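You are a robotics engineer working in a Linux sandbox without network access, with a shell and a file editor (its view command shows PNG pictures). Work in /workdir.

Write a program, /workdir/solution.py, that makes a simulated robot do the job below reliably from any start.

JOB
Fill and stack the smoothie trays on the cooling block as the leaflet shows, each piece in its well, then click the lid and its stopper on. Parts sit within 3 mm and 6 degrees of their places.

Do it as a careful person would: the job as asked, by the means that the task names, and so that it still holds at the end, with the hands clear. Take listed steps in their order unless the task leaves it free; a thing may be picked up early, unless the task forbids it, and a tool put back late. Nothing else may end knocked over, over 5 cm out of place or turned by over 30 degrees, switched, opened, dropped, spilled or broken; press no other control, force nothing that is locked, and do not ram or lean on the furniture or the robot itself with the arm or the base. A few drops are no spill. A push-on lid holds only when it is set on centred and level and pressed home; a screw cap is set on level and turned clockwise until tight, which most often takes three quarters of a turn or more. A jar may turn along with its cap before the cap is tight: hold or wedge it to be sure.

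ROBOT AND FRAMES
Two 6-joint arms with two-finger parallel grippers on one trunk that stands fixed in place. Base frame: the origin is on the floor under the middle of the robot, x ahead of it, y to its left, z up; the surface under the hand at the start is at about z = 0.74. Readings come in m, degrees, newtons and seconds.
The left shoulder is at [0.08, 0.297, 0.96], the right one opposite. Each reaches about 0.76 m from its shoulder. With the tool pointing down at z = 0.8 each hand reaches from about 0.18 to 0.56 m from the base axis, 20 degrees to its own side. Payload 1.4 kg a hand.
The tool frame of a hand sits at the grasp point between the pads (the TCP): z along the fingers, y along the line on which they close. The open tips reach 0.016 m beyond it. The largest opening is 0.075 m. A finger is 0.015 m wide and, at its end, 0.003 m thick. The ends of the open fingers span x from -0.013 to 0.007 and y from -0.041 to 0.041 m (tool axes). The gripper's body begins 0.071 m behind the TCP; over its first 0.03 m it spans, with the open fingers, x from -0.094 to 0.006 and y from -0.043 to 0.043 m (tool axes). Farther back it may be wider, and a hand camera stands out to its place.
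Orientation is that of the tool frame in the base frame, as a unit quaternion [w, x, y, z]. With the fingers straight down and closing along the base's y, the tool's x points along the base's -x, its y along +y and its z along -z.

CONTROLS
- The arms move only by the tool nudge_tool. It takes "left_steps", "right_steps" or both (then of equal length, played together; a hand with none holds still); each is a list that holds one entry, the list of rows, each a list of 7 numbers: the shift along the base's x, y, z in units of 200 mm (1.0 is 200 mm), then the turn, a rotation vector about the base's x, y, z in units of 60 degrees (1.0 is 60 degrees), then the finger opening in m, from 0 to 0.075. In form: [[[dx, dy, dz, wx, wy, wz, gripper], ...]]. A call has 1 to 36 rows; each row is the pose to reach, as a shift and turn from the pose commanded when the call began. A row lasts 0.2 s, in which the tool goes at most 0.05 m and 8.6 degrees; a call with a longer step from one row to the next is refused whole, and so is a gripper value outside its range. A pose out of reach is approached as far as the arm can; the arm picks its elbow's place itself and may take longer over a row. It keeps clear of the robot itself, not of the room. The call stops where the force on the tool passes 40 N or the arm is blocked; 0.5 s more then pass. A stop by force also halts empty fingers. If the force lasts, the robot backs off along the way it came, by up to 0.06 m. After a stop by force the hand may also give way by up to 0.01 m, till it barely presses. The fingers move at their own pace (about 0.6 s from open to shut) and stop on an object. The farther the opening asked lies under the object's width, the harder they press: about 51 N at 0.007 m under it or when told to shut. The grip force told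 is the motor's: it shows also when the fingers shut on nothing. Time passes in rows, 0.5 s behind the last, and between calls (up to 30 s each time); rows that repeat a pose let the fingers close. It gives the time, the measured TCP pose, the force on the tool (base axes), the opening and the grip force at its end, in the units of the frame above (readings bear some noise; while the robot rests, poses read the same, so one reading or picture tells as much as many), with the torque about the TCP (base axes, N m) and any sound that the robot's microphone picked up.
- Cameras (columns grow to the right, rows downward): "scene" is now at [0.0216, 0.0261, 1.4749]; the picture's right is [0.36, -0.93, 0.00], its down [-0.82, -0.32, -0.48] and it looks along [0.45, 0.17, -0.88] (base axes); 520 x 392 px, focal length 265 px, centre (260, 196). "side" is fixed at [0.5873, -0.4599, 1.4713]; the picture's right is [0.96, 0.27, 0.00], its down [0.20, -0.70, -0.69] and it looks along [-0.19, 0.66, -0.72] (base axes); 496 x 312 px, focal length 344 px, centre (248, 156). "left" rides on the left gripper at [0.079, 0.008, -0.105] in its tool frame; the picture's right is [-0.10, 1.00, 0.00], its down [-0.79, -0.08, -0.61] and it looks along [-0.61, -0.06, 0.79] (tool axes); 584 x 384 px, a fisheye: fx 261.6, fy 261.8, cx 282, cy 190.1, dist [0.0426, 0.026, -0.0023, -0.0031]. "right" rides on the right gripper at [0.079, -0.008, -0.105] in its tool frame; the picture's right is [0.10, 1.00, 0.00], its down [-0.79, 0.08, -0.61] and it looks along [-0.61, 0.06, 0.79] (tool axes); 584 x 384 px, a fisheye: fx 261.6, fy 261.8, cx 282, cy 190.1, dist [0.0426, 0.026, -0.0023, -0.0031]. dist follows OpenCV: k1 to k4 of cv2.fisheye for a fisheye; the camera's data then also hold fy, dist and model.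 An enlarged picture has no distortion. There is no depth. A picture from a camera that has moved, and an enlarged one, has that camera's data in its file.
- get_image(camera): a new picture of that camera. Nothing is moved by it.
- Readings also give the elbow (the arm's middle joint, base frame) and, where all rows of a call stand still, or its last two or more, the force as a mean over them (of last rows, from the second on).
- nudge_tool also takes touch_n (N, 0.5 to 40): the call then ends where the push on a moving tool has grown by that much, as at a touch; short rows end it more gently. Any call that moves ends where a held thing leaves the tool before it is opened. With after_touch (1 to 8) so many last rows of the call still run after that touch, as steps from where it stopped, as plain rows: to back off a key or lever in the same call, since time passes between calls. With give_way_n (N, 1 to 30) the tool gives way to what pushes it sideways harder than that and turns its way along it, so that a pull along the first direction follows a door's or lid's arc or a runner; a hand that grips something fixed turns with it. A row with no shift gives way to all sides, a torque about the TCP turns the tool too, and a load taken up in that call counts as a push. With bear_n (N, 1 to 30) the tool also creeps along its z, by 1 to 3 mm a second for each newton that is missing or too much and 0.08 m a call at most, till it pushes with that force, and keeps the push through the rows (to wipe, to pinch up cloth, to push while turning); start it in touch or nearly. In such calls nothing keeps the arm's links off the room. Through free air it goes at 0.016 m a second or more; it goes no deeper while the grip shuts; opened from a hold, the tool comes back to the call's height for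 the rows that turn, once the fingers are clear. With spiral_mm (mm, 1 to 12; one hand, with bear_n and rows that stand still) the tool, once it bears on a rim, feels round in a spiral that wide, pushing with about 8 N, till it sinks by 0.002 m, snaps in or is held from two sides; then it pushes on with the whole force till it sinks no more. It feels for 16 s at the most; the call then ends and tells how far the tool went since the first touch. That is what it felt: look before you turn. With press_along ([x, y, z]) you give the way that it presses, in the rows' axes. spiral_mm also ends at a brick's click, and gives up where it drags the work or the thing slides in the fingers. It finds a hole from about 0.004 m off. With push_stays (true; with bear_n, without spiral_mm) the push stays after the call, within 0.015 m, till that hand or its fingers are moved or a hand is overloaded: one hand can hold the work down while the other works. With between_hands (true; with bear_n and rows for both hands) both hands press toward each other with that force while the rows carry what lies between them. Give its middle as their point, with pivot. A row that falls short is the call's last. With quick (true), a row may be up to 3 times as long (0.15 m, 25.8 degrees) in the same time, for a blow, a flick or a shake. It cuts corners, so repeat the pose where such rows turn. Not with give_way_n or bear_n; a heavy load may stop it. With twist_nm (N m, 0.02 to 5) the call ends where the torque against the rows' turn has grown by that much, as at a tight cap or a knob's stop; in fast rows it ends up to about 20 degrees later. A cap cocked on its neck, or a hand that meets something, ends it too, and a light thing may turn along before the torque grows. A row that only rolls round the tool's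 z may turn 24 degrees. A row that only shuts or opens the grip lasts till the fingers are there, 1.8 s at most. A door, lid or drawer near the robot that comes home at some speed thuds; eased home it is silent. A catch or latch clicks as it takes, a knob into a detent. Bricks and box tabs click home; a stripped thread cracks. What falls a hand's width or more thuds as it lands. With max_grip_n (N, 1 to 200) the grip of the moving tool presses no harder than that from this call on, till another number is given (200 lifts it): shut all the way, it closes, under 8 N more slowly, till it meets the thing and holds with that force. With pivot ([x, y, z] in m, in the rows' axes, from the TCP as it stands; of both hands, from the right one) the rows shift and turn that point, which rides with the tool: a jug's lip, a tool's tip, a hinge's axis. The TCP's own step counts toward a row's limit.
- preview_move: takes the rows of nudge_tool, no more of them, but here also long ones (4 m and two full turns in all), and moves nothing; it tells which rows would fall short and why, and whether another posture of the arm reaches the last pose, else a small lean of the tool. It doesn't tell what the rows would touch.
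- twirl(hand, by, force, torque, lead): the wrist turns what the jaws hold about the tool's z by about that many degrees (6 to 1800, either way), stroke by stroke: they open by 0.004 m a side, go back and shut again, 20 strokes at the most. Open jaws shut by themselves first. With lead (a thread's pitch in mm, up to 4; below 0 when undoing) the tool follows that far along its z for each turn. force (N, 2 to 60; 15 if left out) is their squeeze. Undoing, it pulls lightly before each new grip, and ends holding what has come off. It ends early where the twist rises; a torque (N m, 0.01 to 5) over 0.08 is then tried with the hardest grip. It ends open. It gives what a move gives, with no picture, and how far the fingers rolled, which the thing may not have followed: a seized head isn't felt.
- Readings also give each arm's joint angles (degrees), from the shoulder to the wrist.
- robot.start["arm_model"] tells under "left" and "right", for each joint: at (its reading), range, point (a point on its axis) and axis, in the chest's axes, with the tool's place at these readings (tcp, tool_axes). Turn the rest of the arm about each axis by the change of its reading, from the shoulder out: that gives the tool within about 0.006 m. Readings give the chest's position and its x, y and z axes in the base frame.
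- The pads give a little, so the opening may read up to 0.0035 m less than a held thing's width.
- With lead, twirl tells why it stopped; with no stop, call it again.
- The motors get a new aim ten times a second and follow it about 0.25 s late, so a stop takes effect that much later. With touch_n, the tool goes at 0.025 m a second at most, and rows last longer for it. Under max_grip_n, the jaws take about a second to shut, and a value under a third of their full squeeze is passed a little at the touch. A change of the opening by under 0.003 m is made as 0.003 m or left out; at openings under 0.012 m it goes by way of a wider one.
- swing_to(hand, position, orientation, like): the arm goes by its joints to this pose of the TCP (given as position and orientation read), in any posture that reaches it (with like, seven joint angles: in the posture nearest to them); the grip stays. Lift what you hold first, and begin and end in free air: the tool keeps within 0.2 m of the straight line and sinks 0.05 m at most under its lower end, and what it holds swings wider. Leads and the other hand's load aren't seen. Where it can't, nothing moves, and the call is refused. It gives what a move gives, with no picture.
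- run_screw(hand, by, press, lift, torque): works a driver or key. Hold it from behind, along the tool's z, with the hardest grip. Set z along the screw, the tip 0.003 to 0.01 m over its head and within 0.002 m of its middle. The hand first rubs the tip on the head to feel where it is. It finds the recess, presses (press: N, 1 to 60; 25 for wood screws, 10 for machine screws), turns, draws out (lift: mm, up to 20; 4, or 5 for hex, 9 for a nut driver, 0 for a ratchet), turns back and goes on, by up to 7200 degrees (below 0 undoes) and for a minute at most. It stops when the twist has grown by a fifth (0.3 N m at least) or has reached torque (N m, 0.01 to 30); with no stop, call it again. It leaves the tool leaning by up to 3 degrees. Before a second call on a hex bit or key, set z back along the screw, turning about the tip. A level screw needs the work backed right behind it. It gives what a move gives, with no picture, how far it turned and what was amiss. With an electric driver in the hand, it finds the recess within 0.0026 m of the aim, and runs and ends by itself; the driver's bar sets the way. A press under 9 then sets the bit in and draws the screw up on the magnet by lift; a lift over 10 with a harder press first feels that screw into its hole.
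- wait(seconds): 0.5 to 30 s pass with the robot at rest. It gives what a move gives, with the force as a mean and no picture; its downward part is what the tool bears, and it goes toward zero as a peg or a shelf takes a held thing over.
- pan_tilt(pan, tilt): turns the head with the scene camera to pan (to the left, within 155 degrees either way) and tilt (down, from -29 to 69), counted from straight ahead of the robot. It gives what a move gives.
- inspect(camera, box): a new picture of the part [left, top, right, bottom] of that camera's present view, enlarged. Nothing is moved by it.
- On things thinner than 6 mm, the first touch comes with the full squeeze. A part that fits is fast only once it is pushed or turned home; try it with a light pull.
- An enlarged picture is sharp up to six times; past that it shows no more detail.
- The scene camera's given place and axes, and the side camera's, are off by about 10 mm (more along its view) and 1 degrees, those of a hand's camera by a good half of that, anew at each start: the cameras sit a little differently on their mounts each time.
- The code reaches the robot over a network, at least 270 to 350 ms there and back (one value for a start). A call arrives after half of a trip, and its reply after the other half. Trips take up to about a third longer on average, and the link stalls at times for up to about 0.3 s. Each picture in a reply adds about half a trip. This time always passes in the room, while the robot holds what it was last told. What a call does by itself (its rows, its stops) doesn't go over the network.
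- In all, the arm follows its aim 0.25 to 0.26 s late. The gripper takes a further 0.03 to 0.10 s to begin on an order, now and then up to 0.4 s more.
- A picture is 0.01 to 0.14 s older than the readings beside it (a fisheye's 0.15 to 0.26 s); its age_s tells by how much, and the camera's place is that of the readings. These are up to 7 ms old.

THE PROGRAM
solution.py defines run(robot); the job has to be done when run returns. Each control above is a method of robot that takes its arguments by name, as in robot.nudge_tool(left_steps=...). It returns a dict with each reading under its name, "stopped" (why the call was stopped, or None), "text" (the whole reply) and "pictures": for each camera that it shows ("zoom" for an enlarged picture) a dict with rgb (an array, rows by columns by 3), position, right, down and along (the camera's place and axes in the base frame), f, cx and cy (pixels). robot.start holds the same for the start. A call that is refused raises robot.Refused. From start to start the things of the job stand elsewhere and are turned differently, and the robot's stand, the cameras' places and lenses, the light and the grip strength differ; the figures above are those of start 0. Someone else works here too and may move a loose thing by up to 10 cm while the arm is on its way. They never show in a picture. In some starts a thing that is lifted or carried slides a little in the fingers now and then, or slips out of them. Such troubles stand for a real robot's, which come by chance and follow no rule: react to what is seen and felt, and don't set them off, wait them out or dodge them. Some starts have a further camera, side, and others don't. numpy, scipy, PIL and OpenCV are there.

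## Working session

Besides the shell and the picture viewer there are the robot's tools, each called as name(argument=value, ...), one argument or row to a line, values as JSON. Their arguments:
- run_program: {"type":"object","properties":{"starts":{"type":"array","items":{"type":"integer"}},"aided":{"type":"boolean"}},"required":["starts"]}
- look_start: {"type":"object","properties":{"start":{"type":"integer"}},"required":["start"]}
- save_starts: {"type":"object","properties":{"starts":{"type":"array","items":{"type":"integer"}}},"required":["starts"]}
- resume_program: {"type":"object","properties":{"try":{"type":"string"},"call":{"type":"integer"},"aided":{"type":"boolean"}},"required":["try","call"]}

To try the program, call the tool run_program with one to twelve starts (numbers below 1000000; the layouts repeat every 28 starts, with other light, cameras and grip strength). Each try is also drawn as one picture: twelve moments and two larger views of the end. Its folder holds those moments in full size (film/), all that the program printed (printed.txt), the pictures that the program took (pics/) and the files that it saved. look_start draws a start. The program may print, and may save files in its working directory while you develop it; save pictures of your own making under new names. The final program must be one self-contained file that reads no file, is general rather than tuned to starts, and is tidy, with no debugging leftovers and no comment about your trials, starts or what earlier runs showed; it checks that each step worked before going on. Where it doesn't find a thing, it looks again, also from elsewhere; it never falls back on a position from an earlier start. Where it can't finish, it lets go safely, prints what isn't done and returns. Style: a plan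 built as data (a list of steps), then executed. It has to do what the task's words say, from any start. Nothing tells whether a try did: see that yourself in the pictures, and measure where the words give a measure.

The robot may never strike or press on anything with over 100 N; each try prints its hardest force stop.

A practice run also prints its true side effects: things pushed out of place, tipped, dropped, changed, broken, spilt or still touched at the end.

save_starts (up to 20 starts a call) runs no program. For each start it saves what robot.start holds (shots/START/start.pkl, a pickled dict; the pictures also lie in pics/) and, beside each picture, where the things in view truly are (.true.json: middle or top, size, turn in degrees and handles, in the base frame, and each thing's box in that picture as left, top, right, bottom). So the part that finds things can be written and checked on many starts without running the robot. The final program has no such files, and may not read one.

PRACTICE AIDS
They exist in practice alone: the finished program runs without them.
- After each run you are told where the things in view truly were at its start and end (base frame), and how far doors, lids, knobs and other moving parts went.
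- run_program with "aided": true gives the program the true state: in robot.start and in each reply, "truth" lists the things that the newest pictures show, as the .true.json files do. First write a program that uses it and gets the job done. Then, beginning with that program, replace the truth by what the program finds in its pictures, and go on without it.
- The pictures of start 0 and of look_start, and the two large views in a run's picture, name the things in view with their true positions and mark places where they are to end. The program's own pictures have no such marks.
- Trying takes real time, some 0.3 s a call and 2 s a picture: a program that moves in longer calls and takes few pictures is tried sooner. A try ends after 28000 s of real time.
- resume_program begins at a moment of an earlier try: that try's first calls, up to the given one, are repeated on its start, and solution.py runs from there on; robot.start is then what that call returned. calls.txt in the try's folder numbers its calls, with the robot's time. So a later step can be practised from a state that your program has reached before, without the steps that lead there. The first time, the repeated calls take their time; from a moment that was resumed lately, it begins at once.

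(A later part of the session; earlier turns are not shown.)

```bash
cd /workdir && cat src/g_plan.py src/e_arm.py
```

```text
# ---------------------------------------------------------------- keeping clear and choosing grips

def hand_points(opening):
    """Points on the fingers, palm, camera and wrist, in the tool frame."""
    rails = [[(row[x], side * (opening / 2 + row[y]), row[0]) for row in FINGER]
             for x, y, side in product((1, 2), (3, 4), (1, -1))]
    heights = np.array([0.016, 0.012, 0.007, 0.002, -0.004, -0.01, -0.017, -0.025, -0.034, -0.044, -0.051, -0.058])
    fingers = np.array([[np.interp(-heights, -FINGER[:, 0], column) for column in np.transpose(rail)] for rail in rails])
    fingers = np.concatenate([fingers, (fingers[2:4] + fingers[6:8]) / 2]).transpose(0, 2, 1).reshape(-1, 3)
    palm = list(product(np.linspace(-0.097, 0.01, 6), np.linspace(-0.05, 0.05, 5), [-0.053]))
    wrist = lathe([(0.032, -0.11), (0.035, -0.16), (0.05, -0.2)], 8) - TCP_ASIDE * X
    return np.vstack([fingers, palm, PALM, HAND_CAMERA, wrist, [(0.035, 0, -0.11)]])


class Terrain:
    """A height map of everything that a hand must keep clear of, widened by several margins."""

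    CELL, CORNER, CELLS = 0.0015, np.array([0.1, -0.55]), (560, 960)
    PENALTIES = {0.0015: 30, 0.003: 2.5, 0.006: 0.8, 0.012: 0.25}

    def __init__(self, room, without=None):
        self.heights, self.eye, self.relays = np.full(self.CELLS, TABLE_Z, np.float32), room.eye[:3, 3], room.relays
        solids = [PLATE, transform(room.board, rectangle(BOARD_HALF, 0.011, 0)[0])]
        solids += [strip + room.board[:3, 3] for strip in LEAFLET]
        solids += [transform(thing.pose, solid) for thing in room.things if thing is not without for solid in BODIES[thing.kind]]
        for solid in sorted(solids, key=lambda solid: solid[:, 2].max()):
            outline = np.round((solid[:, :2] - self.CORNER) / self.CELL)[:, ::-1].astype(np.int32)
            cv2.fillConvexPoly(self.heights, cv2.convexHull(outline), float(max(solid[:, 2].max(), TABLE_Z)))
        self.widened = []
        for margin in self.PENALTIES:
            cells = round(margin / self.CELL)
            disc = norm(np.mgrid[-cells:cells + 1, -cells:cells + 1], axis=0) < cells - 0.2
            self.widened.append(cv2.dilate(self.heights, disc.astype(np.uint8)).ravel())

    def cells(self, points):
        cells = ((points[..., :2] - self.CORNER) / self.CELL + 0.5).astype(int).clip(0, np.subtract(self.CELLS, 1))
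        return cells @ [self.CELLS[1], 1]

    def crowding(self, poses, points):
        """A penalty for each pose that grows as the points come near things."""
        points = transform(poses, points)
        cells = self.cells(points)
        depths = [(heights[cells] - points[..., 2]).max(-1) for heights in self.widened]
        return sum(penalty * np.clip((depth + 0.002) / 0.003, 0, 1) for penalty, depth in zip(self.PENALTIES.values(), depths))

    def free_spots(self, spots, radius):
        """Those of some places that the head sees and around which the table or the board is bare, at that height."""
        cells = self.cells(spots[:, None] + np.vstack([around(0, reach) for reach in np.linspace(0, radius, 4)]))
        low, high = self.heights.ravel()[cells].min(1), self.widened[-1][cells].max(1)
        spots = np.c_[spots[:, :2], high][(high < low + 0.001) & (high < BOARD_Z + 0.001)]
        rays = spots + np.multiply.outer(np.linspace(0.01, 0.25, 25), self.eye - spots) + around(0, 0.012)[::3, None, None]
        return spots[(self.widened[-1][self.cells(rays)] < rays[..., 2]).all((0, 1))]

    def lift_needed(self, poses, points):
        points = transform(poses, points)
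        return (self.widened[-1][self.cells(points)] - points[..., 2]).max(-1)


Grip = namedtuple("Grip", "width opening force point")
GRIPS = {
    "banana": Grip(0.031, 0.011, 1.0, 0.0115 * Z),
    "apricot": Grip(0.031, 0.011, 4.0, 0.012 * Z),
    "date": Grip(0.020, 0.0116, 1.0, 0.012 * Z),
    "nut": Grip(0.020, 0.011, 4.0, 0.012 * Z),
    "stopper": Grip(0.014, 0.016, 45, 0.011 * Z),
    "lid": Grip(2 * KNOB_RADIUS, 0.016, 45, 0.0105 * Z),
    **dict.fromkeys(TRAYS, Grip(WALL, 0.019, 45, 0.006 * Z)),
}
LONG_WIDTH, FLANGE_WIDTH, OVER_RIDGE = 0.040, 0.022, 0.002
STEEP, STEEPEST = 43 * DEG, 54 * DEG
LEAN_RANGE = (-26 * DEG, 40 * DEG)
RELAY_COST, BLOCKED_COST = 5.0, 25.0
PRESSED = ("lid", "stopper")
HARD_TO_SEE_ON = {"banana": BOARD_Z, "nut": BOARD_Z, "lid": TABLE_Z}


def upright_lean(held):
    """How far the tool leans, camera side down, when a thing that it holds so is upright."""
    return np.arctan2(-held[:, 2, 0], -held[:, 2, 2])


def holds(thing):
    """Ways to hold a thing from above: tool poses in its frame, the widths gripped and how much each is disliked."""
    kind, width = thing.kind, GRIPS[thing.kind].width
    if kind in TRAYS:
        spots = [(level((along, side * (RIM_HALF[1] - WALL / 2), -0.009)), width, 250 * along ** 2)
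                 for side in (1, -1) for along in (-0.06, -0.03, 0, 0.03, 0.06)]
        spots += [(level((side * (RIM_HALF[0] - WALL / 2), along, -0.009), np.pi / 2), width, 0.5 + 250 * along ** 2)
                  for side in (1, -1) for along in (-0.03, 0, 0.03)]
    elif kind in ROUND or kind == "lid":
        rings = {"stopper": [(0.0125, width, 0), (0.002, FLANGE_WIDTH, 4)], "lid": [(0.009, width, 0)]}.get(kind, [(0, width, 0)])
        spots = [(level(height * Z, yaw), *ring) for height, *ring in rings for yaw in np.arange(0, 180, 15) * DEG]
    else:
        spots = [(np.eye(4), width, 0)] + [(turn(thing.pose[2, :3], yaw * DEG) @ turn(Z, np.pi / 2), LONG_WIDTH, 0.7 + abs(yaw) / 7)
                                           for yaw in (0, -15, 15, -25, 25)]
        spots += [(turn(X, roll * DEG), 0.017, 1.0) for roll in (-120, -60, 60, 120) if tilt_of(thing.pose) > TOPPLED]
    skews = np.array([0, -10, 10, -20, 20, -28, 28] if kind in TRAYS else [0, -8, 8] if kind in PIECES else [0]) * DEG
    index, half_turn, skew, lean = np.array(list(product(range(len(spots)), (0, np.pi), skews, np.arange(0, 360, 7.5) * DEG))).T
    places, widths, dislikes = (np.array(column)[index.astype(int)] for column in zip(*spots))
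    axes = places @ turn(Z, half_turn)
    taken, held = (axes @ turn(X, angle) @ turn(Y, np.pi - lean) for angle in (skew, skew * (kind not in TRAYS)))
    up = (thing.pose @ taken)[:, 2]
    offset = frame(-GRIPS[kind].point + 0.004 * up[:, :1] * X - np.abs(up[:, 1:2]) * widths[:, None] * 0.3 * Z)
    if kind in PIECES and thing.place[2] > USUAL_TOP["block"] or kind == "stopper" and tilt_of(thing.pose) > TOPPLED:
        offset = offset @ frame(OVER_RIDGE * up[:, :3])
    keep = -up[:, 2] > np.cos(STEEPEST)
    if kind == "stopper":
        keep &= (widths == FLANGE_WIDTH) | (np.abs(upright_lean(held) - 20 * DEG) < 78 * DEG)
    dislikes = dislikes + (skew != 0) * 1.0 + 5 * np.abs(skew) + 5 * (-up[:, 2] < np.cos(STEEP))
    return (taken @ offset)[keep], (held @ offset)[keep], widths[keep], dislikes[keep]


def pose_costs(arm, terrain, poses, opening):
    """How awkward each tool pose is: its lean, a stretched arm, nearness to limits and to things, and a blocked view."""
    joints = arm.calibration.joints(poses)
    margin = joint_margin(joints)
    costs = np.where(margin > 0, (tilt_of(poses) / (30 * DEG)) ** 2 + 3 * np.exp(-margin.clip(0) / (5 * DEG)), np.inf)
    sight = np.linspace(0.5 * TIPS, arm.calibration.mount[:3, 3], 12)[4:]
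    reachable = np.isfinite(costs)
    _, first, back = np.unique(poses[reachable].round(4) + 0.0, axis=0, return_index=True, return_inverse=True)
    crowding = [terrain.crowding(batch, hand_points(opening)) + 0.05 * terrain.crowding(batch, sight)
                for batch in np.array_split(poses[reachable][first], len(first) // 500 + 1)]
    costs[reachable] += np.concatenate(crowding)[back.ravel()]
    as_read = transform(arm.calibration.base @ forward(joints[reachable]), np.vstack([PALM, HAND_CAMERA]))
    off_plate = (as_read[..., ::2] - [PLATE_EDGE, PLATE_TOP]).max(-1).min(-1)
    costs[reachable] += BLOCKED_COST * ((0.024 - off_plate).clip(0) / 0.016) ** 2
    costs += 0.05 * joints[..., ROLL] ** 2 + 3.5 * np.exp((LOWEST - joints)[..., ELBOW] / (16 * DEG))
    costs += np.exp((joints - HIGHEST)[..., WRIST].clip(max=0) / (10 * DEG))
    return np.where(costs < BLOCKED_COST, costs, np.inf)


def turned_copies(kind, pose):
    """The poses in which a part looks the same."""
    return pose @ turn(Z, np.arange(0, 360, 15 if kind in ROUND else 180) * DEG)


@dataclass(eq=False)
class Grasp:
    """pose: the tool's as it takes the thing; hold: the same in the thing's frame; direct: it can go to its seat so."""
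    cost: float
    arm: Arm
    thing: Thing
    pose: np.ndarray
    hold: np.ndarray
    width: float
    direct: bool
    tries: int = 0

    @property
    def point(self):
        """Where the thing's origin is in the tool frame."""
        return inv(self.hold)[:3, 3]

    @property
    def opening(self):
        return self.width + GRIPS[self.thing.kind].opening

    @property
    def load(self):
        return transform(inv(self.hold), np.vstack(BODIES[self.thing.kind]))


def best_grasp(arm, terrain, thing, seat, failed=(), near=None, loyalty=1):
    """The best way for an arm to take a thing: for carrying it to its seat if that can be, else for setting it down."""
    taken, held, widths, costs = holds(thing)
    poses, onward = thing.pose @ taken, np.full(len(taken), np.inf)
    for width in set(widths):
        rows = widths == width
        costs[rows] += pose_costs(arm, terrain, poses[rows], width + GRIPS[thing.kind].opening)
        rows &= costs < costs.min() + 12
        if rows.any() and seat is not None and not (thing.kind in PIECES and tilt_of(thing.pose) > TOPPLED):
            goals = turned_copies(thing.kind, seat) @ held[rows, None]
            onward[rows] = 1.5 * pose_costs(arm, terrain, goals, width + GRIPS[thing.kind].opening).min(1)
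    onward += (thing.kind in PRESSED) * (tilt_of(held) / (24 * DEG)) ** 4 + np.where(widths == FLANGE_WIDTH, np.inf, 0)
    for pose in failed:
        shifts, spins = difference(poses, pose)
        costs += 1.5 * (norm(shifts, axis=1) < 0.02) * np.exp(-(norm(spins, axis=1) / (30 * DEG)) ** 2)
    if near is not None:
        shifts, spins = difference(poses, near)
        costs += loyalty * (np.tanh(norm(shifts, axis=1) / 0.1) + np.tanh(norm(spins, axis=1) / (20 * DEG)))
    upright = upright_lean(held)
    relay = RELAY_COST + np.minimum(7 * np.abs(upright - upright.clip(*LEAN_RANGE)) + 12 * np.abs(held[:, 2, 1]), 11)
    passed_on = arm.side == "left" or any(norm(place - thing.place) < 0.03 for place, _ in terrain.relays)
    relay += np.inf if thing.kind in TRAYS else 2 * RELAY_COST * (passed_on and tilt_of(thing.pose) < 10 * DEG)
    best = np.argmin(costs + np.minimum(onward, relay))
    return Grasp(costs[best] + min(onward[best], relay[best]), arm, thing, poses[best], held[best], widths[best],
                 onward[best] < relay[best])


def relay_poses(grasp, room):
    """Poses in which a part can be set down for the left arm, upright or nearer to that, else as it lay; and their costs."""
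    kind, up, terrain = grasp.thing.kind, grasp.thing.pose[2, :3], Terrain(room)
    size = SHAPES[kind].radius
    grid = np.array(list(product(np.arange(room.table_edge + 0.06 + size / 2, 0.52, 0.012), np.arange(-0.16, 0.3, 0.012), [0])))
    spots, costs = [], []
    for radius, cramped in ((0.032, 0), (0.02, 1), (0.01, 3)):
        free = terrain.free_spots(grid, radius + size / 2)
        awkward = sum(((norm((free - ARM_BASES[side])[:, :2], axis=1) - 0.43) / 0.08) ** 2 for side in {"left", grasp.arm.side})
        awkward = awkward + 1.5 * (np.abs(free[:, 2] - HARD_TO_SEE_ON.get(kind, 0)) < 0.005)
        awkward = awkward + 2 * np.exp((0.12 + size - norm((free - room.top.place)[:, :2], axis=1)) / 0.04)
        for index in np.argsort(awkward):
            if len(spots) < 5 + 2 * cramped and all(norm(free[index] - spot) > 0.03 for spot in spots):
                spots, costs = [*spots, free[index]], [*costs, awkward[index] + cramped]
    leans = [lean * DEG for lean in (0, 15, 30, 42, 60)[:4 if kind in ROUND else 5] if not lean or up[2] < np.cos((lean + 30) * DEG)]
    leans += [np.arccos(up[2])] if up[2] < np.cos(15 * DEG) else []
    index, lean, yaw = np.reshape(list(product(range(len(spots)), leans, np.arange(0, 360, 15) * DEG)), (-1, 3)).T
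    poses = turn(Z, yaw) @ turn(unit(np.cross(up, Z)), lean)
    poses[:, :3, 3] = np.reshape(spots, (-1, 3))[index.astype(int)] + drop_of(kind, poses)[:, None] * Z
    facing_the_arm = (unit((poses[:, :3, 3] - ARM_BASES["left"])[:, :2]) * poses[:, :2, 2]).sum(1) ** 2
    no_gain = (lean > 0) & (np.cos(lean) < up[2] + 0.01)
    unsteady = np.minimum((lean / (22 if kind in ROUND else 12) / DEG) ** 2, 6) + lean
    in_the_way = np.where(terrain.lift_needed(poses, np.vstack(BODIES[kind])) > 0.003, np.inf, 0)
    costs = np.array(costs)[index.astype(int)] + unsteady + 8 * no_gain + 2 * facing_the_arm + in_the_way
    return np.array([*poses, grasp.thing.pose]), np.r_[costs, BLOCKED_COST]


Step = namedtuple("Step", "action part onto well")


def seat_of(step, base):
    """Where a step's part belongs, for the pose of what it goes onto."""
    if step.well:
        return base @ frame((*WELLS[step.well], WELL_FLOOR_Z + drop_of(step.part, np.eye(4))))
    return base @ frame(RISE.get(step.part, KNOB_HEIGHT) * Z)

# ---------------------------------------------------------------- cameras and arms

class Camera:
    """Takes enlarged pictures of given places."""

    def __init__(self, robot, name):
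        self.robot, self.name, self.lens = robot, name, robot.start["pictures"][name]
        self.fisheye, self.cast = self.lens.get("model") == "fisheye", np.array([-0.055, 0.04])

    def pixels(self, local):
        lens, off_axis = self.lens, norm(local[:, :2], axis=1, keepdims=True) + 1e-9
        angle = np.arctan2(off_axis, local[:, 2:]).clip(0, 1.4)
        if self.fisheye:
            radius = angle * (1 + sum(k * angle ** (2 * n + 2) for n, k in enumerate(lens["dist"])))
        else:
            radius = np.tan(angle)
        return local[:, :2] / off_axis * radius * lens["f"] + [lens["cx"], lens["cy"]]

    def enlarge(self, pose, window):
        return View(self.robot.inspect(camera=self.name, box=[int(v) for v in window])["pictures"]["zoom"], pose, self.cast)

    def look(self, pose, points):
        """A picture that shows some points; of a fisheye's field only the middle enlarges well."""
        size = np.array(self.lens["rgb"].shape[1::-1])
        span = np.minimum(size, size.min() - 8) if self.fisheye else size
        low, high = (size - span) / 2, (size + span) / 2
        pixels = self.pixels(transform(inv(pose), points)).clip(low, high)
        half = np.clip((np.ptp(pixels, axis=0) / span).max(), size[0] / span[0] / 6, 1) * span / 2
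        middle = np.clip((pixels.min(0) + pixels.max(0)) / 2, low + half, high - half)
        return self.enlarge(pose, [*(middle - half), *(middle + half)])


class Arm:
    """One arm: moves in joint space against the joints' friction, and knows where its hand and camera are."""

    DROOP = np.array([0, -0.18, -0.12, 0, 0, 0]) * DEG
    BACKLASH = np.array([0.18, 0.09, 0, 0, 0.08, 0.05]) * DEG
    STIFFNESS = np.array([80, 80, 80, 10, 10, 10])
    PARKED = {"left": np.array([110, 5, 100, 75, 0, 0]) * DEG, "right": np.array([-100, 5, 100, 75, 0, 0]) * DEG}

    def __init__(self, robot, side):
        self.robot, self.side, self.camera = robot, side, Camera(robot, side)
        self.links, self.clicked = np.zeros(6), False
        self.read(robot.start)
        self.aim, self.anchored, self.opening = self.motors, False, WIDEST
        self.calibration = Calibration(ARM_BASES[side], inv(self.reading) @ camera_pose(self.camera.lens))

    def read(self, reply):
        w, *xyz = reply[f"{self.side}_orientation"]
        self.reading = frame(reply[f"{self.side}_position"], Rotation.from_quat([*xyz, w]).as_matrix())
        angles = self.angles = list(reply[f"{self.side}_joint angles"])
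        mirror = 1 if self.side == "left" else -1
        self.motors = np.array([-mirror * angles[0], angles[1], angles[3], angles[4],
                                mirror * (angles[5] - 90), -mirror * angles[6]]) * DEG
        self.links = np.clip(self.links, self.motors - self.BACKLASH, self.motors + self.BACKLASH)
        self.gap, self.grip_force = reply[f"{self.side}_finger_gap"], reply[f"{self.side}_finger_force"]
        self.clicked |= any(sound in str(reply.get("heard")) for sound in ("snap", "click"))
        return reply

    @staticmethod
    def friction(joints):
        """How far each joint's aim has to lead it; the shoulder's share grows with its load."""
        load = np.sin(joints[..., SHOULDER, None]).clip(0) * (np.arange(6) == SHOULDER)
        return (np.array([0.34, 0.75, 0.80, 0.73, 0.72, 0.69]) + 1.0 * load) * DEG

    @property
    def tool(self):
        return self.calibration.tool(self.links)

    def look(self, points):
        view = self.camera.look(self.calibration.camera(self.links), points)
        fingers = view.cover(finger_solids(self.gap) + [PALM], self.tool)
        view.hidden = ndimage.binary_dilation(fingers, iterations=int(0.0008 * view.scale(self.tool[:3, 3])) + 2)
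        return view

    def find_mount(self):
        """Find where the camera sits on the hand from the outline of the fingers."""
        view = self.camera.enlarge(self.calibration.mount, (182, 90, 382, 290))
        fingers = Shape("dark", 0.05, finger_solids(self.gap, FINGER[:3]), roughness=0.00025)
        starts = frame(np.vstack([0 * X, 0.008 * np.eye(3), -0.008 * np.eye(3)]))
        found = max((fit([view], fingers, start, freedom(0.008, 0.6, 0.6), 0.016) for start in starts), key=support_of)
        self.calibration.mount = inv(found.pose) @ self.calibration.mount

    def anchor(self):
        """Command the present pose outright, so that the commanded pose is known again."""
        pose = frame(ARM_BASES[self.side]) @ forward(self.motors)
        x, y, z, w = Rotation.from_matrix(pose[:3, :3]).as_quat().tolist()
        reply = self.robot.swing_to(hand=self.side, position=pose[:3, 3].tolist(), orientation=[w, x, y, z], like=self.angles)
        self.aim, self.anchored = self.motors, not reply["stopped"]
        self.read(reply)

    def back_off(self):
        """After a stop, lift the hand off whatever it met and anchor it anew."""
        homeward = unit((ARM_BASES[self.side] - self.reading[:3, 3]) * [1, 1, 0])
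        for shift in (0.025 * Z, 0.025 * (Z + homeward), 0.025 * (Z - homeward)):
            if not self.anchored:
                self.nudge(np.outer([0.3, 0.7, 1, 1], shift), np.zeros((4, 3)))
                with suppress(self.robot.Refused):
                    self.anchor()

    def nudge(self, shifts, spins, **options):
        rows = np.c_[np.divide(shifts, 0.2), np.divide(spins, 60 * DEG), [self.opening] * len(shifts)]
        return self.read(self.robot.nudge_tool(**{f"{self.side}_steps": [rows.tolist()]}, **options))

    def send(self, aims, hold=4, **options):
        """Command a run of joint aims, split into rows of allowed length, and let the arm come to rest."""
        rows = [self.aim]
        for aim in np.clip(aims, LOWEST - SPARE, HIGHEST + SPARE):
            shift, spin = difference(forward(aim), forward(rows[-1]))
            rows += list(np.linspace(rows[-1], aim, int(max(norm(shift) / 0.048, norm(spin) / (8.3 * DEG))) + 2)[1:])
        rows = np.array(rows[1:] + rows[-1:] * hold)
        for first in range(0, len(rows), 36):
            batch = rows[first:first + 36]
            reply = self.nudge(*difference(forward(batch), forward(self.aim)), **options)
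            self.aim = batch[-1]
            if reply["stopped"] or "out of reach" in reply["text"]:
                self.anchored = False
                raise Setback(f"the {self.side} arm did not get there: {reply['stopped'] or 'out of reach'}")
        return reply

    def rest(self, hold=1, **options):
        """Aim every joint at where it stands, so that it neither pushes nor creeps."""
        return self.send([self.motors + self.DROOP if self.anchored else self.aim], hold, **options)

    def follow(self, path, **options):
        """Run through joint waypoints, each joint led by its friction and the slower wrist joints a row ahead."""
        path = np.vstack([self.motors, path])
        ahead = np.vstack([path[1:], path[-1]])
        heading = ahead - np.vstack([path[0], path[:-1]])
        aims = np.hstack([path[:, :WRIST], ahead[:, WRIST:]])
        lead = self.friction(path) * np.tanh(heading / (0.03 * DEG))
        lead[:2, SHOULDER] *= 1.3
        return self.send(aims + self.DROOP + lead, **options)

    def without_shoulder(self, joints, target, point, radius=0.02):
        """Joint angles that bring a point of the tool to its target while the jerky shoulder stays, if it can."""
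        joints, free = joints.copy(), np.arange(6) != SHOULDER
        for _ in range(3):
            poses = self.calibration.tool(joints + 1e-5 * np.eye(7, 6, -1))
            errors = np.hstack(difference(poses @ frame(point), target @ frame(point))) * [1, 1, 1, 0.025, 0.025, radius]
            joints[free] -= np.linalg.lstsq((errors[1:] - errors[0])[free].T / 1e-5, errors[0], rcond=None)[0]
        if (joints != joints.clip(LOWEST - SPARE, HIGHEST + SPARE))[[ELBOW, WRIST]].any():
            joints = self.calibration.joints(target)
        return joints.clip(LOWEST - SPARE + DEG, HIGHEST + SPARE - DEG)

    def settle(self, target, point, tolerance, rounds, radius=0.02):
        """Creep, joint by joint, until a point of the tool is within tolerance of its target. Returns the miss."""
        lead = self.friction(self.motors)
        for attempt in range(rounds + 1):
            wanted = self.without_shoulder(self.links, target, point, radius)
            poses = self.calibration.tool(np.vstack([self.links + np.diag(wanted - self.links), wanted]))
            errors = np.hstack(difference(poses @ frame(point), self.tool @ frame(point)))
            *misses, miss = norm(errors * [1, 1, 0.6, 0.02, 0.02, radius], axis=1)
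            if miss < tolerance or attempt == rounds:
                return miss
            way = np.sign(wanted - self.links) * (np.array(misses) >= min(0.55 * tolerance, max(misses)))
            goal = np.where(way, wanted + way * self.BACKLASH, self.motors)
            shares = np.linspace(0, 1, int(miss / 0.0015) + 2)[1:, None]
            shares = np.where(np.arange(6) < WRIST, shares, np.minimum(shares + shares[0], 1))
            self.send(self.motors + shares * (goal - self.motors) + way * lead + self.DROOP)
            lead = np.clip(lead + 0.35 * way * (goal - self.motors), 0, 3 * self.friction(goal))

    def glide(self, path, pace, **options):
        """Follow a fine path at the given metres per row, starting and ending gently."""
        path = np.vstack([self.motors, path])
        shifts, spins = difference(forward(path[1:]), forward(path[:-1]))
        rows = np.r_[0, np.cumsum(np.maximum(norm(shifts, axis=1) / pace, norm(spins, axis=1) / (7 * DEG)) + 1e-9)]
        count = int(rows[-1] + 2.5)
        speeds = np.minimum(np.minimum(np.arange(count), np.arange(count)[::-1]) * 0.4 + 0.3, 1)
        marks = np.cumsum(speeds) / speeds.sum() * rows[-1]
        return self.follow(np.transpose([np.interp(marks, rows, angles) for angles in path.T]), **options)

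    def rise(self, height):
        """Lift the fingertips straight up by a little."""
        self.glide([self.without_shoulder(self.motors, moved(self.tool, height * Z), TIPS)], 0.004, hold=1)

    def poise(self, target, point, height):
        """Go to a height over the target, with the shoulder already where the target needs it."""
        joints = self.without_shoulder(self.calibration.joints(target), moved(target, height * Z), point)
        self.glide([joints], 0.007)

    def drift(self, point, depth):
        """How far a point of the tool goes sideways as the shoulder alone lets it down by some depth."""
        way = transform(forward(self.motors + 1e-5 * np.eye(6)[SHOULDER]), point) - transform(forward(self.motors), point)
        return way * [1, 1, 0] * depth / -way[2]

    def dip(self):
        """Sink by about a centimetre on the shoulder's arc, which keeps the hand's aim better than a straight path."""
        start = self.motors + self.DROOP + self.friction(self.motors) * np.eye(6)[SHOULDER]
        self.send(np.linspace(start, start + 2 * DEG * np.eye(6)[SHOULDER], 7), hold=2)

    def push(self, joints, point, force):
        """Aim past some joint angles by as much as the soft joints yield to a force through a point of the tool."""
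        places = (forward(joints + 1e-5 * np.eye(7, 6, -1)) @ frame(point))[:, :3, 3]
        torques = (places[1:] - places[0]) / 1e-5 @ force
        self.send(np.linspace(self.aim, joints + self.DROOP + torques / self.STIFFNESS, 6)[1:], hold=3)

    def press(self, target, point):
        """Push straight down at the target, harder and harder, till something clicks; then ease off."""
        joints = self.calibration.joints(target)
        for force in (8, 14, 20, 26, 32, 37):
            if not self.clicked:
                self.push(joints, point, -force * Z)
        self.push(joints, point, 0 * Z)

    def open(self, opening):
        self.opening = float(np.clip(opening, 0, WIDEST))
        self.rest(hold=3)

    def shut(self, force):
        self.opening = 0.0
        self.rest(hold=9, max_grip_n=force)
```

```bash
cd /workdir && cat src/c_vision.py src/d_chain.py
```

```text
# ---------------------------------------------------------------- seeing

Fit = namedtuple("Fit", "pose support covariance")


def chroma(rgb):
    logs = np.log(rgb + 8)
    return logs[..., :2] - logs[..., 1:]


def colour_distance(tone, colour):
    start, end, width = COLOURS[colour]
    streak = np.subtract(end, start)
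    offset = tone - start
    share = np.clip(offset @ streak / (streak @ streak), 0, 1)
    return norm(offset - share[..., None] * streak, axis=-1) / width


def closeness(distance, tolerance=1.3):
    return 1 / (1 + (distance / tolerance) ** 4)


class View:
    """An enlarged (distortion-free) picture, its camera's pose and the table's colour in that camera."""

    def __init__(self, picture, pose, cast):
        self.rgb = cv2.GaussianBlur(picture["rgb"].astype(np.float32), (0, 0), 0.7)
        self.focal = picture["f"]
        self.centre = np.array([picture["cx"], picture["cy"]]) - 0.5
        self.pose = pose
        self.cast = cast
        self.hidden = np.zeros(self.rgb.shape[:2], bool)

    def project(self, points):
        local = transform(inv(self.pose), points)
        return local[..., :2] / np.maximum(local[..., 2:], 0.005) * self.focal + self.centre

    def rays(self, pixels):
        flat = (np.asarray(pixels, float) - self.centre) / self.focal
        return np.concatenate([flat, np.ones_like(flat[..., :1])], -1) @ self.pose[:3, :3].T

    def on_plane(self, pixels, z):
        rays = self.rays(pixels)
        return self.pose[:3, 3] + rays * (z - self.pose[2, 3]) / rays[..., 2:]

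    def scale(self, point):
        """Pixels per metre at a point."""
        return self.focal / max(transform(inv(self.pose), point)[2], 0.03)

    def shows(self, pixels):
        height, width = self.hidden.shape
        columns, rows = np.round(pixels).astype(int).T
        inside = (columns > 2) & (rows > 2) & (columns < width - 3) & (rows < height - 3)
        return inside & ~self.hidden[rows.clip(0, height - 1), columns.clip(0, width - 1)]

    def sample(self, pixels):
        return cv2.remap(self.rgb, pixels.astype(np.float32), None, cv2.INTER_LINEAR, borderMode=cv2.BORDER_REPLICATE)

    def likeness(self, rgb, colour):
        return closeness(colour_distance(chroma(rgb) - self.cast, colour))

    def unlikeness(self, rgb, colour):
        """The distance from a colour, counting less in deep shadow."""
        if colour == "dark":
            return np.zeros(rgb.shape[:-1])
        return colour_distance(chroma(rgb) - self.cast, colour) / np.hypot(1, 45 / (rgb.mean(-1) + 8))

    def mask(self, colour, blur=0.8):
        return (self.likeness(cv2.GaussianBlur(self.rgb, (0, 0), blur), colour) > 0.5) & ~self.hidden

    def cover(self, solids, pose=np.eye(4)):
        """The pixels that convex solids at this pose take up."""
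        covered = np.zeros(self.hidden.shape, np.uint8)
        for solid in solids:
            pixels = np.round(self.project(transform(pose, solid)).clip(-3e4, 3e4)).astype(np.int32)
            cv2.fillConvexPoly(covered, cv2.convexHull(pixels), 1)
        return covered > 0


def outline_samples(view, solids, pose, spacing):
    """Points along the joint outline of convex solids, with their outward normals in the picture."""
    hulls = []
    for solid in solids:
        corners = transform(pose, solid)
        pixels = view.project(corners)
        order = cv2.convexHull(pixels.astype(np.float32), returnPoints=False)[:, 0]
        sides = np.roll(pixels[order], -1, 0) - pixels[order]
        hulls.append((corners[order], pixels[order], unit(sides[:, ::-1] * [1, -1]), norm(sides, axis=1)))
    points, normals = [], []
    for hull in hulls:
        corners, _, outward, lengths = hull
        ends = np.cumsum(lengths)
        marks = np.arange(0, ends[-1], max(spacing * view.scale(pose[:3, 3]), 1.5))
        side = np.searchsorted(ends, marks, "right")
        share = ((ends[side] - marks) / lengths[side])[:, None]
        spots = corners[side] * share + np.roll(corners, -1, 0)[side] * (1 - share)
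        free = np.ones(len(spots), bool)
        for other in hulls:
            if other is not hull:
                free &= ((view.project(spots)[:, None] - other[1]) * other[2]).sum(-1).max(1) > 1
        points.append(spots[free])
        normals.append(outward[side][free])
    return np.vstack(points), np.vstack(normals)


def edge_samples(view, edges, pose):
    """Points along level edges that no wall hides, with their outward normals in the picture."""
    local, outward = (np.vstack(part) for part in zip(*edges))
    eye = inv(pose)[:3] @ view.pose[:, 3]
    at_rim = local + (eye - local) * (local[:, 2:] / (local[:, 2:] - eye[2]))
    seen = (local[:, 2] >= 0) | (np.abs(at_rim[:, :2]) < RIM_HALF - 2 * WALL).all(1)
    local, outward = local[seen], outward[seen]
    pixels = view.project(transform(pose, local))
    along = unit(view.project(transform(pose, local + 1e-4 * np.cross(outward, Z))) - pixels)
    return transform(pose, local), along[:, ::-1] * [1, -1]


def samples(view, shape, pose):
    if not shape.solids:
        return edge_samples(view, shape.edges, pose)
    found = [outline_samples(view, shape.solids, pose, 0.0012)]
    facing = unit(view.pose[:3, 3] - pose[:3, 3]) @ pose[:3, 2]
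    if shape.edges and abs(facing) > 0.35:
        found.append(edge_samples(view, shape.edges, pose @ turn(X, np.pi * (facing < 0))))
    return [np.vstack(part) for part in zip(*found)]


def edge_candidates(view, shape, pixels, normals, reach, flank, keep=5):
    """For each sample the likeliest offsets of the shape's edge along its normal, and their weights."""
    steps = np.linspace(-reach, reach, int(np.clip(4 * reach, 17, 101)))
    spots = pixels[:, None] + normals[:, None] * steps[:, None]
    along = normals[:, None, ::-1] * [1, -1]

    def colour_at(step):
        return sum(view.sample(spots + step * normals[:, None] + side * flank * along) for side in (-0.8, 0, 0.8)) / 3

    before, behind = colour_at(-0.8), colour_at(0.8)
    slope = norm(before - behind, axis=-1)
    rise, fall = slope - np.roll(slope, 1, 1), slope - np.roll(slope, -1, 1)
    peaks = (rise >= 0) & (fall > 0)
    peaks[:, [0, -1]] = False
    inner, outer = colour_at(-flank)[peaks], colour_at(flank)[peaks]
    inner_off, outer_off = view.unlikeness(inner, shape.colour), view.unlikeness(outer, shape.colour)
    contrast = 1 - 0.92 * closeness(outer_off)
    if shape.edges:
        contrast = np.maximum(contrast, (before - behind).sum(-1)[peaks] > 0)
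    elif shape.colour == "dark":
        beyond = np.minimum(outer, colour_at(3 * flank)[peaks])
        contrast = np.tanh(((beyond - inner).mean(-1).clip(0) / (0.25 * view.rgb[::8, ::8].mean())) ** 2)
    weights = np.zeros(slope.shape)
    weights[peaks] = (np.tanh((slope[peaks] / (0.05 * inner.mean(-1) + 2)) ** 2)
                      * closeness(inner_off, np.hypot(1.3, 0.4 * outer_off)) * contrast)
    offsets = steps + peaks * (steps[1] - steps[0]) * 0.5 * (rise - fall) / (np.abs(rise + fall) + 1e-6)
    best = np.argsort(-weights, axis=1)[:, :keep]
    return np.take_along_axis(offsets, best, 1), np.take_along_axis(weights, best, 1)


def edge_terms(view, shape, pose, reach):
    """What one view offers to a fit: how each edge sample moves with the pose, and its candidates."""
    points, normals = samples(view, shape, pose)
    pixels = view.project(points)
    shown = view.shows(pixels)
    if shown.sum() < 8:
        return None
    points, normals, pixels = points[shown], normals[shown], pixels[shown]
    scale = view.scale(pose[:3, 3])
    by_shift = np.stack([((view.project(points + 1e-5 * axis) - pixels) * normals).sum(1) for axis in (X, Y, Z)], 1) * 1e5
    jacobian = np.hstack([by_shift, np.cross(points - pose[:3, 3], by_shift)])
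    noise = max(0.5, scale * shape.roughness)
    reach = max(reach * scale, 4 * noise)
    flank = 3.5 if shape.solids else np.clip(0.0008 * scale, 1.5, 3.5)
    offsets, weights = edge_candidates(view, shape, pixels, normals, reach, flank)
    return jacobian, normals, offsets, weights, reach, noise


def best_change(terms, stiffness, gone, guesses):
    """From several guesses, climb to the change of pose that brings most samples onto a candidate edge."""
    changes = guesses
    for width in np.geomspace(0.35, 0.08, 8):
        system, pull, support = np.diag(stiffness)[None], -stiffness * gone, 0
        for jacobian, offsets, weights, reach, noise in terms:
            sigma = max(width * reach, noise)
            near = weights * np.exp(-0.5 * np.minimum(((offsets - (changes @ jacobian.T)[..., None]) / sigma) ** 2, 60))
            total = near.sum(-1) + 1e-9
            trust = total / (total + 0.3) / (2 * sigma) ** 2
            system = system + jacobian.T @ (jacobian * trust[..., None])
            pull = pull + (trust * (near * offsets).sum(-1) / total) @ jacobian
            support = support + near.max(-1).mean(-1) / len(terms)
        changes = np.linalg.solve(system, pull[..., None])[..., 0]
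    best = np.argmax(support - 0.005 * (gone + changes) ** 2 @ stiffness)
    return changes[best], float(support[best]), system[best]


def fit(views, shape, start, spread, reach, slack=0.0015):
    """Fit a shape's pose to the edges in some views.

    spread: how far the pose may lie from start (three shifts, three spins); reach: how far edges are sought;
    slack: how far the views after the first may be displaced. support is the share of edges that were found.
    """
    pose, count = start, 4 + 2 * len(views)
    spread = np.r_[spread, [slack] * (count - 6)]
    lever = np.r_[1, 1, 1, [shape.radius] * 3, [1] * (count - 6)]
    step, support, system = np.zeros(count), 0.0, None
    scatter = np.random.default_rng(0).normal(size=(24, count)) * (np.arange(24) > 0)[:, None]
    for reach in [reach * 0.4 ** k for k in range(6) if k < 2 or reach * 0.4 ** k > 0.0007] + [0]:
        terms = []
        for index, view in enumerate(views):
            centre, shift = view.centre, np.zeros((2, count))
            if index:
                shift[:, 4 + 2 * index:6 + 2 * index] = view.scale(pose[:3, 3]) * np.eye(2)
            view.centre = centre + shift @ step
            term = edge_terms(view, shape, pose, reach)
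            view.centre = centre
            if term:
                terms.append((np.pad(term[0], ((0, 0), (0, count - 6))) + term[1] @ shift, *term[2:]))
        if not terms:
            return Fit(pose, 0.0, np.diag(spread[:6] ** 2))
        guesses = scatter[:24 if reach > 0.0025 else 1] * np.minimum(spread, 0.4 * reach / lever)
        gone = np.r_[np.concatenate(difference(pose, start)), step[6:]]
        change, support, system = best_change(terms, spread ** -2, gone, guesses)
        pose, step = moved(pose, change[:3], change[3:6]), step + change
    return Fit(pose, support, inv(system)[:6, :6])


def support_of(found):
    return found.support


def freedom(shift, tilt, yaw, height=None):
    return np.array([shift, shift, shift if height is None else height, tilt * DEG, tilt * DEG, yaw * DEG])


def blobs(mask, opening=3):
    """The pixels of each patch of a mask, largest first."""
    disc = cv2.getStructuringElement(cv2.MORPH_ELLIPSE, (opening, opening))
    labels, _ = ndimage.label(cv2.morphologyEx(mask.astype(np.uint8), cv2.MORPH_OPEN, disc))
    found = [np.argwhere(labels[window] == index + 1)[:, ::-1] + [window[1].start, window[0].start]
             for index, window in enumerate(ndimage.find_objects(labels))]
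    return sorted(found, key=len, reverse=True)


def match_box(view, pixels, top_z, depth):
    """The level pose of a tray-sized box that best covers these pixels, and their overlap."""
    patch = np.zeros(view.hidden.shape, bool)
    patch[pixels[:, 1], pixels[:, 0]] = True
    patch = ndimage.binary_fill_holes(patch)

    def overlap(guess):
        covered = view.cover([box((*-RIM_HALF, -depth), (*RIM_HALF, 0))], level((*guess[:2], top_z), guess[2]))
        return (covered & patch).sum() / (covered | patch).sum()

    middle = view.on_plane(pixels.mean(0), top_z - depth / 2)
    best = max((np.r_[middle[:2], yaw] for yaw in np.arange(0, 180, 10) * DEG), key=overlap)
    for step in (0.008, 0.008, 0.004, 0.004, 0.002, 0.002):
        for axis in (X, Y, 10 * Z):
            best = max((best, best + step * axis, best - step * axis), key=overlap)
    return level((*best[:2], top_z), best[2]), overlap(best)


def from_above(view, centre, half, z, cell):
    """The picture laid onto a level square of the world (rows along y, columns along x), and its points."""
    steps = np.arange(-half, half + cell / 2, cell)
    points = np.stack([*np.meshgrid(centre[0] + steps, centre[1] + steps), np.full((len(steps),) * 2, z)], -1)
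    return view.sample(view.project(points)), points


def lid_guesses(view, centre, half, z, cell=0.0025, count=4):
    """Level poses at which a bright, colourless rectangle of the lid's size stands out."""
    rgb, points = from_above(view, centre, half, z, cell)
    pale = np.log(rgb.min(-1) + 8) + 0.2 * view.likeness(rgb, "grey")
    pale[~view.shows(view.project(points).reshape(-1, 2)).reshape(pale.shape)] = np.median(pale)
    long, short = np.round(RIM_HALF / cell).astype(int)
    found = []
    for degrees in range(0, 180, 3):
        warp = cv2.getRotationMatrix2D(((len(pale) - 1) / 2,) * 2, degrees, 1)
        turned = cv2.warpAffine(pale, warp, pale.shape, borderMode=cv2.BORDER_REPLICATE)
        score = 1
        for axis, offset, window in ((1, long, (1, 2 * short)), (0, short, (2 * long, 1))):
            drop = np.roll(turned, 1, axis) - np.roll(turned, -1, axis)
            for sign in (1, -1):
                side = cv2.blur(np.tanh(sign * drop / 0.15), window).clip(0, 1)
                score = score * (0.1 + np.roll(side, -sign * offset, axis))
        _, best, _, spot = cv2.minMaxLoc(score)
        column, row = np.round(cv2.invertAffineTransform(warp) @ [*spot, 1]).astype(int).clip(0, len(pale) - 1)
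        found.append((best, level(points[row, column], degrees * DEG)))
    return [pose for _, pose in sorted(found, key=lambda entry: -entry[0])[:count]]


def commonest_tone(tones, tone):
    """The densest spot among the tones around the given one."""
    for width in np.geomspace(0.08, 0.02, 16):
        tone = np.average(tones, 0, np.exp(-0.5 * (norm(tones - tone, axis=1) / width) ** 2) + 1e-12)
    return tone


def cast_like(view, overview):
    """The table's colour in one camera, from the places that a camera of known cast sees too."""
    height, width = view.hidden.shape
    pixels = np.mgrid[4:width:8, 4:height:8].reshape(2, -1).T
    pixels = pixels[view.shows(pixels)]
    others = overview.project(view.on_plane(pixels, BOARD_Z))
    here, there = view.sample(pixels[None])[0], overview.sample(others[None])[0]
    plain = overview.shows(others) & (overview.likeness(there, "grey") > 0.5) & (here.max(1) < 250)
    return overview.cast + commonest_tone(chroma(here[plain]) - chroma(there[plain]), np.zeros(2))


def camera_pose(picture):
    axes = np.c_[picture["right"], picture["down"], picture["along"]]
    return frame(picture["position"], rotation(rotvec(axes)))

# ---------------------------------------------------------------- an arm's links

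# Joints: azimuth, shoulder, elbow, wrist, side, roll.
AZIMUTH, SHOULDER, ELBOW, WRIST, SIDE, ROLL = range(6)
LOWEST = np.array([-115, -25, 35, -85, -60, -114]) * DEG
HIGHEST = np.array([115, 85, 165, 85, 60, 114]) * DEG
SPARE = np.array([5, 5, 9, 2.3, 5, 3]) * DEG
ARM_BASES = {"left": (0.06, 0.3, 0.96), "right": (0.06, -0.3, 0.96)}
SHOULDER_OUT, UPPER_ARM, FOREARM, WRIST_LINK, HAND_LINK, TCP_ASIDE = 0.02, 0.264, 0.25224, 0.074, 0.1663, 0.044
FOREARM_BEND = 13.76 * DEG


def forward(joints):
    """Tool poses, from the arm's base, for joint angles."""
    azimuth, shoulder, elbow, wrist, side, roll = np.moveaxis(np.asarray(joints)[..., None], -2, 0)
    pitch = shoulder + elbow + wrist
    links = ((UPPER_ARM, shoulder), (FOREARM, shoulder + elbow - FOREARM_BEND), (WRIST_LINK, pitch))
    reach = SHOULDER_OUT * X + sum(length * (np.sin(angle) * X + np.cos(angle) * Z) for length, angle in links)
    swing = rotation(azimuth * Z)
    axes = swing @ rotation(pitch * Y) @ rotation(-side * X) @ rotation(roll * Z)
    return frame((swing @ reach[..., None])[..., 0] + axes @ [TCP_ASIDE, 0, HAND_LINK], axes)


def inverse(poses):
    """Joint angles for tool poses; for a pose that is too far, the elbow ends just beyond its limit."""
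    axes = poses[..., :3, :3]
    x, y, z = np.moveaxis(poses[..., :3, 3] - axes @ [TCP_ASIDE, 0, HAND_LINK], -1, 0)
    azimuth = np.arctan2(y, x)
    local = rotation(-azimuth[..., None] * Z) @ axes
    pitch = np.arctan2(local[..., 0, 2], local[..., 2, 2]) % (2 * np.pi)
    out, up = np.hypot(x, y) - SHOULDER_OUT - WRIST_LINK * np.sin(pitch), z - WRIST_LINK * np.cos(pitch)
    cosine = (out ** 2 + up ** 2 - UPPER_ARM ** 2 - FOREARM ** 2) / (2 * UPPER_ARM * FOREARM)
    cosine = cosine.clip(-1, np.cos(LOWEST[ELBOW] - FOREARM_BEND - DEG))
    bend = np.arccos(cosine)
    shoulder = np.arctan2(out, up) - np.arctan2(FOREARM * np.sin(bend), UPPER_ARM + FOREARM * cosine)
    elbow = bend + FOREARM_BEND
    return np.stack([azimuth, shoulder, elbow, pitch - shoulder - elbow, np.arcsin(local[..., 1, 2].clip(-1, 1)),
                     np.arctan2(local[..., 1, 0], local[..., 1, 1])], -1)


def joint_margin(joints):
    return np.minimum(joints - LOWEST, HIGHEST - joints).min(-1)


def raised(joints, heights):
    return inverse(moved(forward(joints), np.multiply.outer(heights, Z))).clip(LOWEST - DEG, HIGHEST + DEG)


def derivative(function, at, step=1e-5):
    here = function(at)
    return here, np.array([function(at + step * axis) - here for axis in np.eye(len(at))]).T / step


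class Calibration:
    """Where the tool and its camera truly are for given motor readings, refined by every sighting."""

    # Joint zeros, base shift, base tilt, camera turn about the fingertips, sag of five links.
    TYPICAL = np.r_[[0] * 9, np.array([0, -0.95, 0, 0, 0, 0.45, 0.2, 0.4, 0.73, 0.93]) * DEG]
    SPREAD = np.r_[np.array([1.3, 0.25, 0.25, 2.6, 1.6, 2.6]) * DEG, 0.010, 0.010, 0.002,
                   np.array([0.25, 0.3, 0.25, 0.6, 0.15, 0.15, 0.15, 0.2, 0.2, 0.2]) * DEG]
    SHIFT_PER_WRIST_ZERO = 0.26

    def __init__(self, base, mount):
        self.base, self.mount = frame(base), mount
        self.values, self.covariance = self.TYPICAL.copy(), np.diag(self.SPREAD ** 2)

    def stand(self, values):
        return moved(self.base, values[6:9] + self.SHIFT_PER_WRIST_ZERO * values[WRIST] * X, (*values[9:11], 0))

    @staticmethod
    def deviation(joints, values):
        _, shoulder, elbow, wrist, side, _ = np.moveaxis(joints, -1, 0)
        forearm, pitch, sag = np.sin(shoulder + elbow - FOREARM_BEND), shoulder + elbow + wrist, values[14:]
        return values[:6] + np.stack([0 * side, sag[0] * np.sin(shoulder) + sag[1] * forearm, sag[2] * forearm,
                                      sag[3] * np.sin(pitch), sag[4] * np.sin(side) * np.cos(pitch), 0 * side], -1)

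    def tool(self, joints, values=None):
        values = self.values if values is None else values
        return self.stand(values) @ forward(joints + self.deviation(joints, values))

    def camera(self, joints, values=None):
        values = self.values if values is None else values
        return self.tool(joints, values) @ frame(TIPS, rotation(values[11:14])) @ frame(-TIPS) @ self.mount

    def joints(self, poses):
        true = inverse(inv(self.stand(self.values)) @ poses)
        return true - self.deviation(true - self.values[:6], self.values)

    def learn(self, joints, seen, known, covariance):
        """Take in that a thing whose pose is known was seen so from the camera. False if that can't be."""
        def mismatch(values):
            return np.concatenate(difference(self.camera(joints, values) @ seen, known))

        values = self.values
        for _ in range(3):
            residual, jacobian = derivative(mismatch, values)
            residual = residual + jacobian @ (self.values - values)
            weight = inv(jacobian @ self.covariance @ jacobian.T + covariance)
            gain = self.covariance @ jacobian.T @ weight
            values = self.values - gain @ residual
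        if residual @ weight @ residual > 30:
            return False
        self.values, self.covariance = values, self.covariance - gain @ jacobian @ self.covariance
        return True
```

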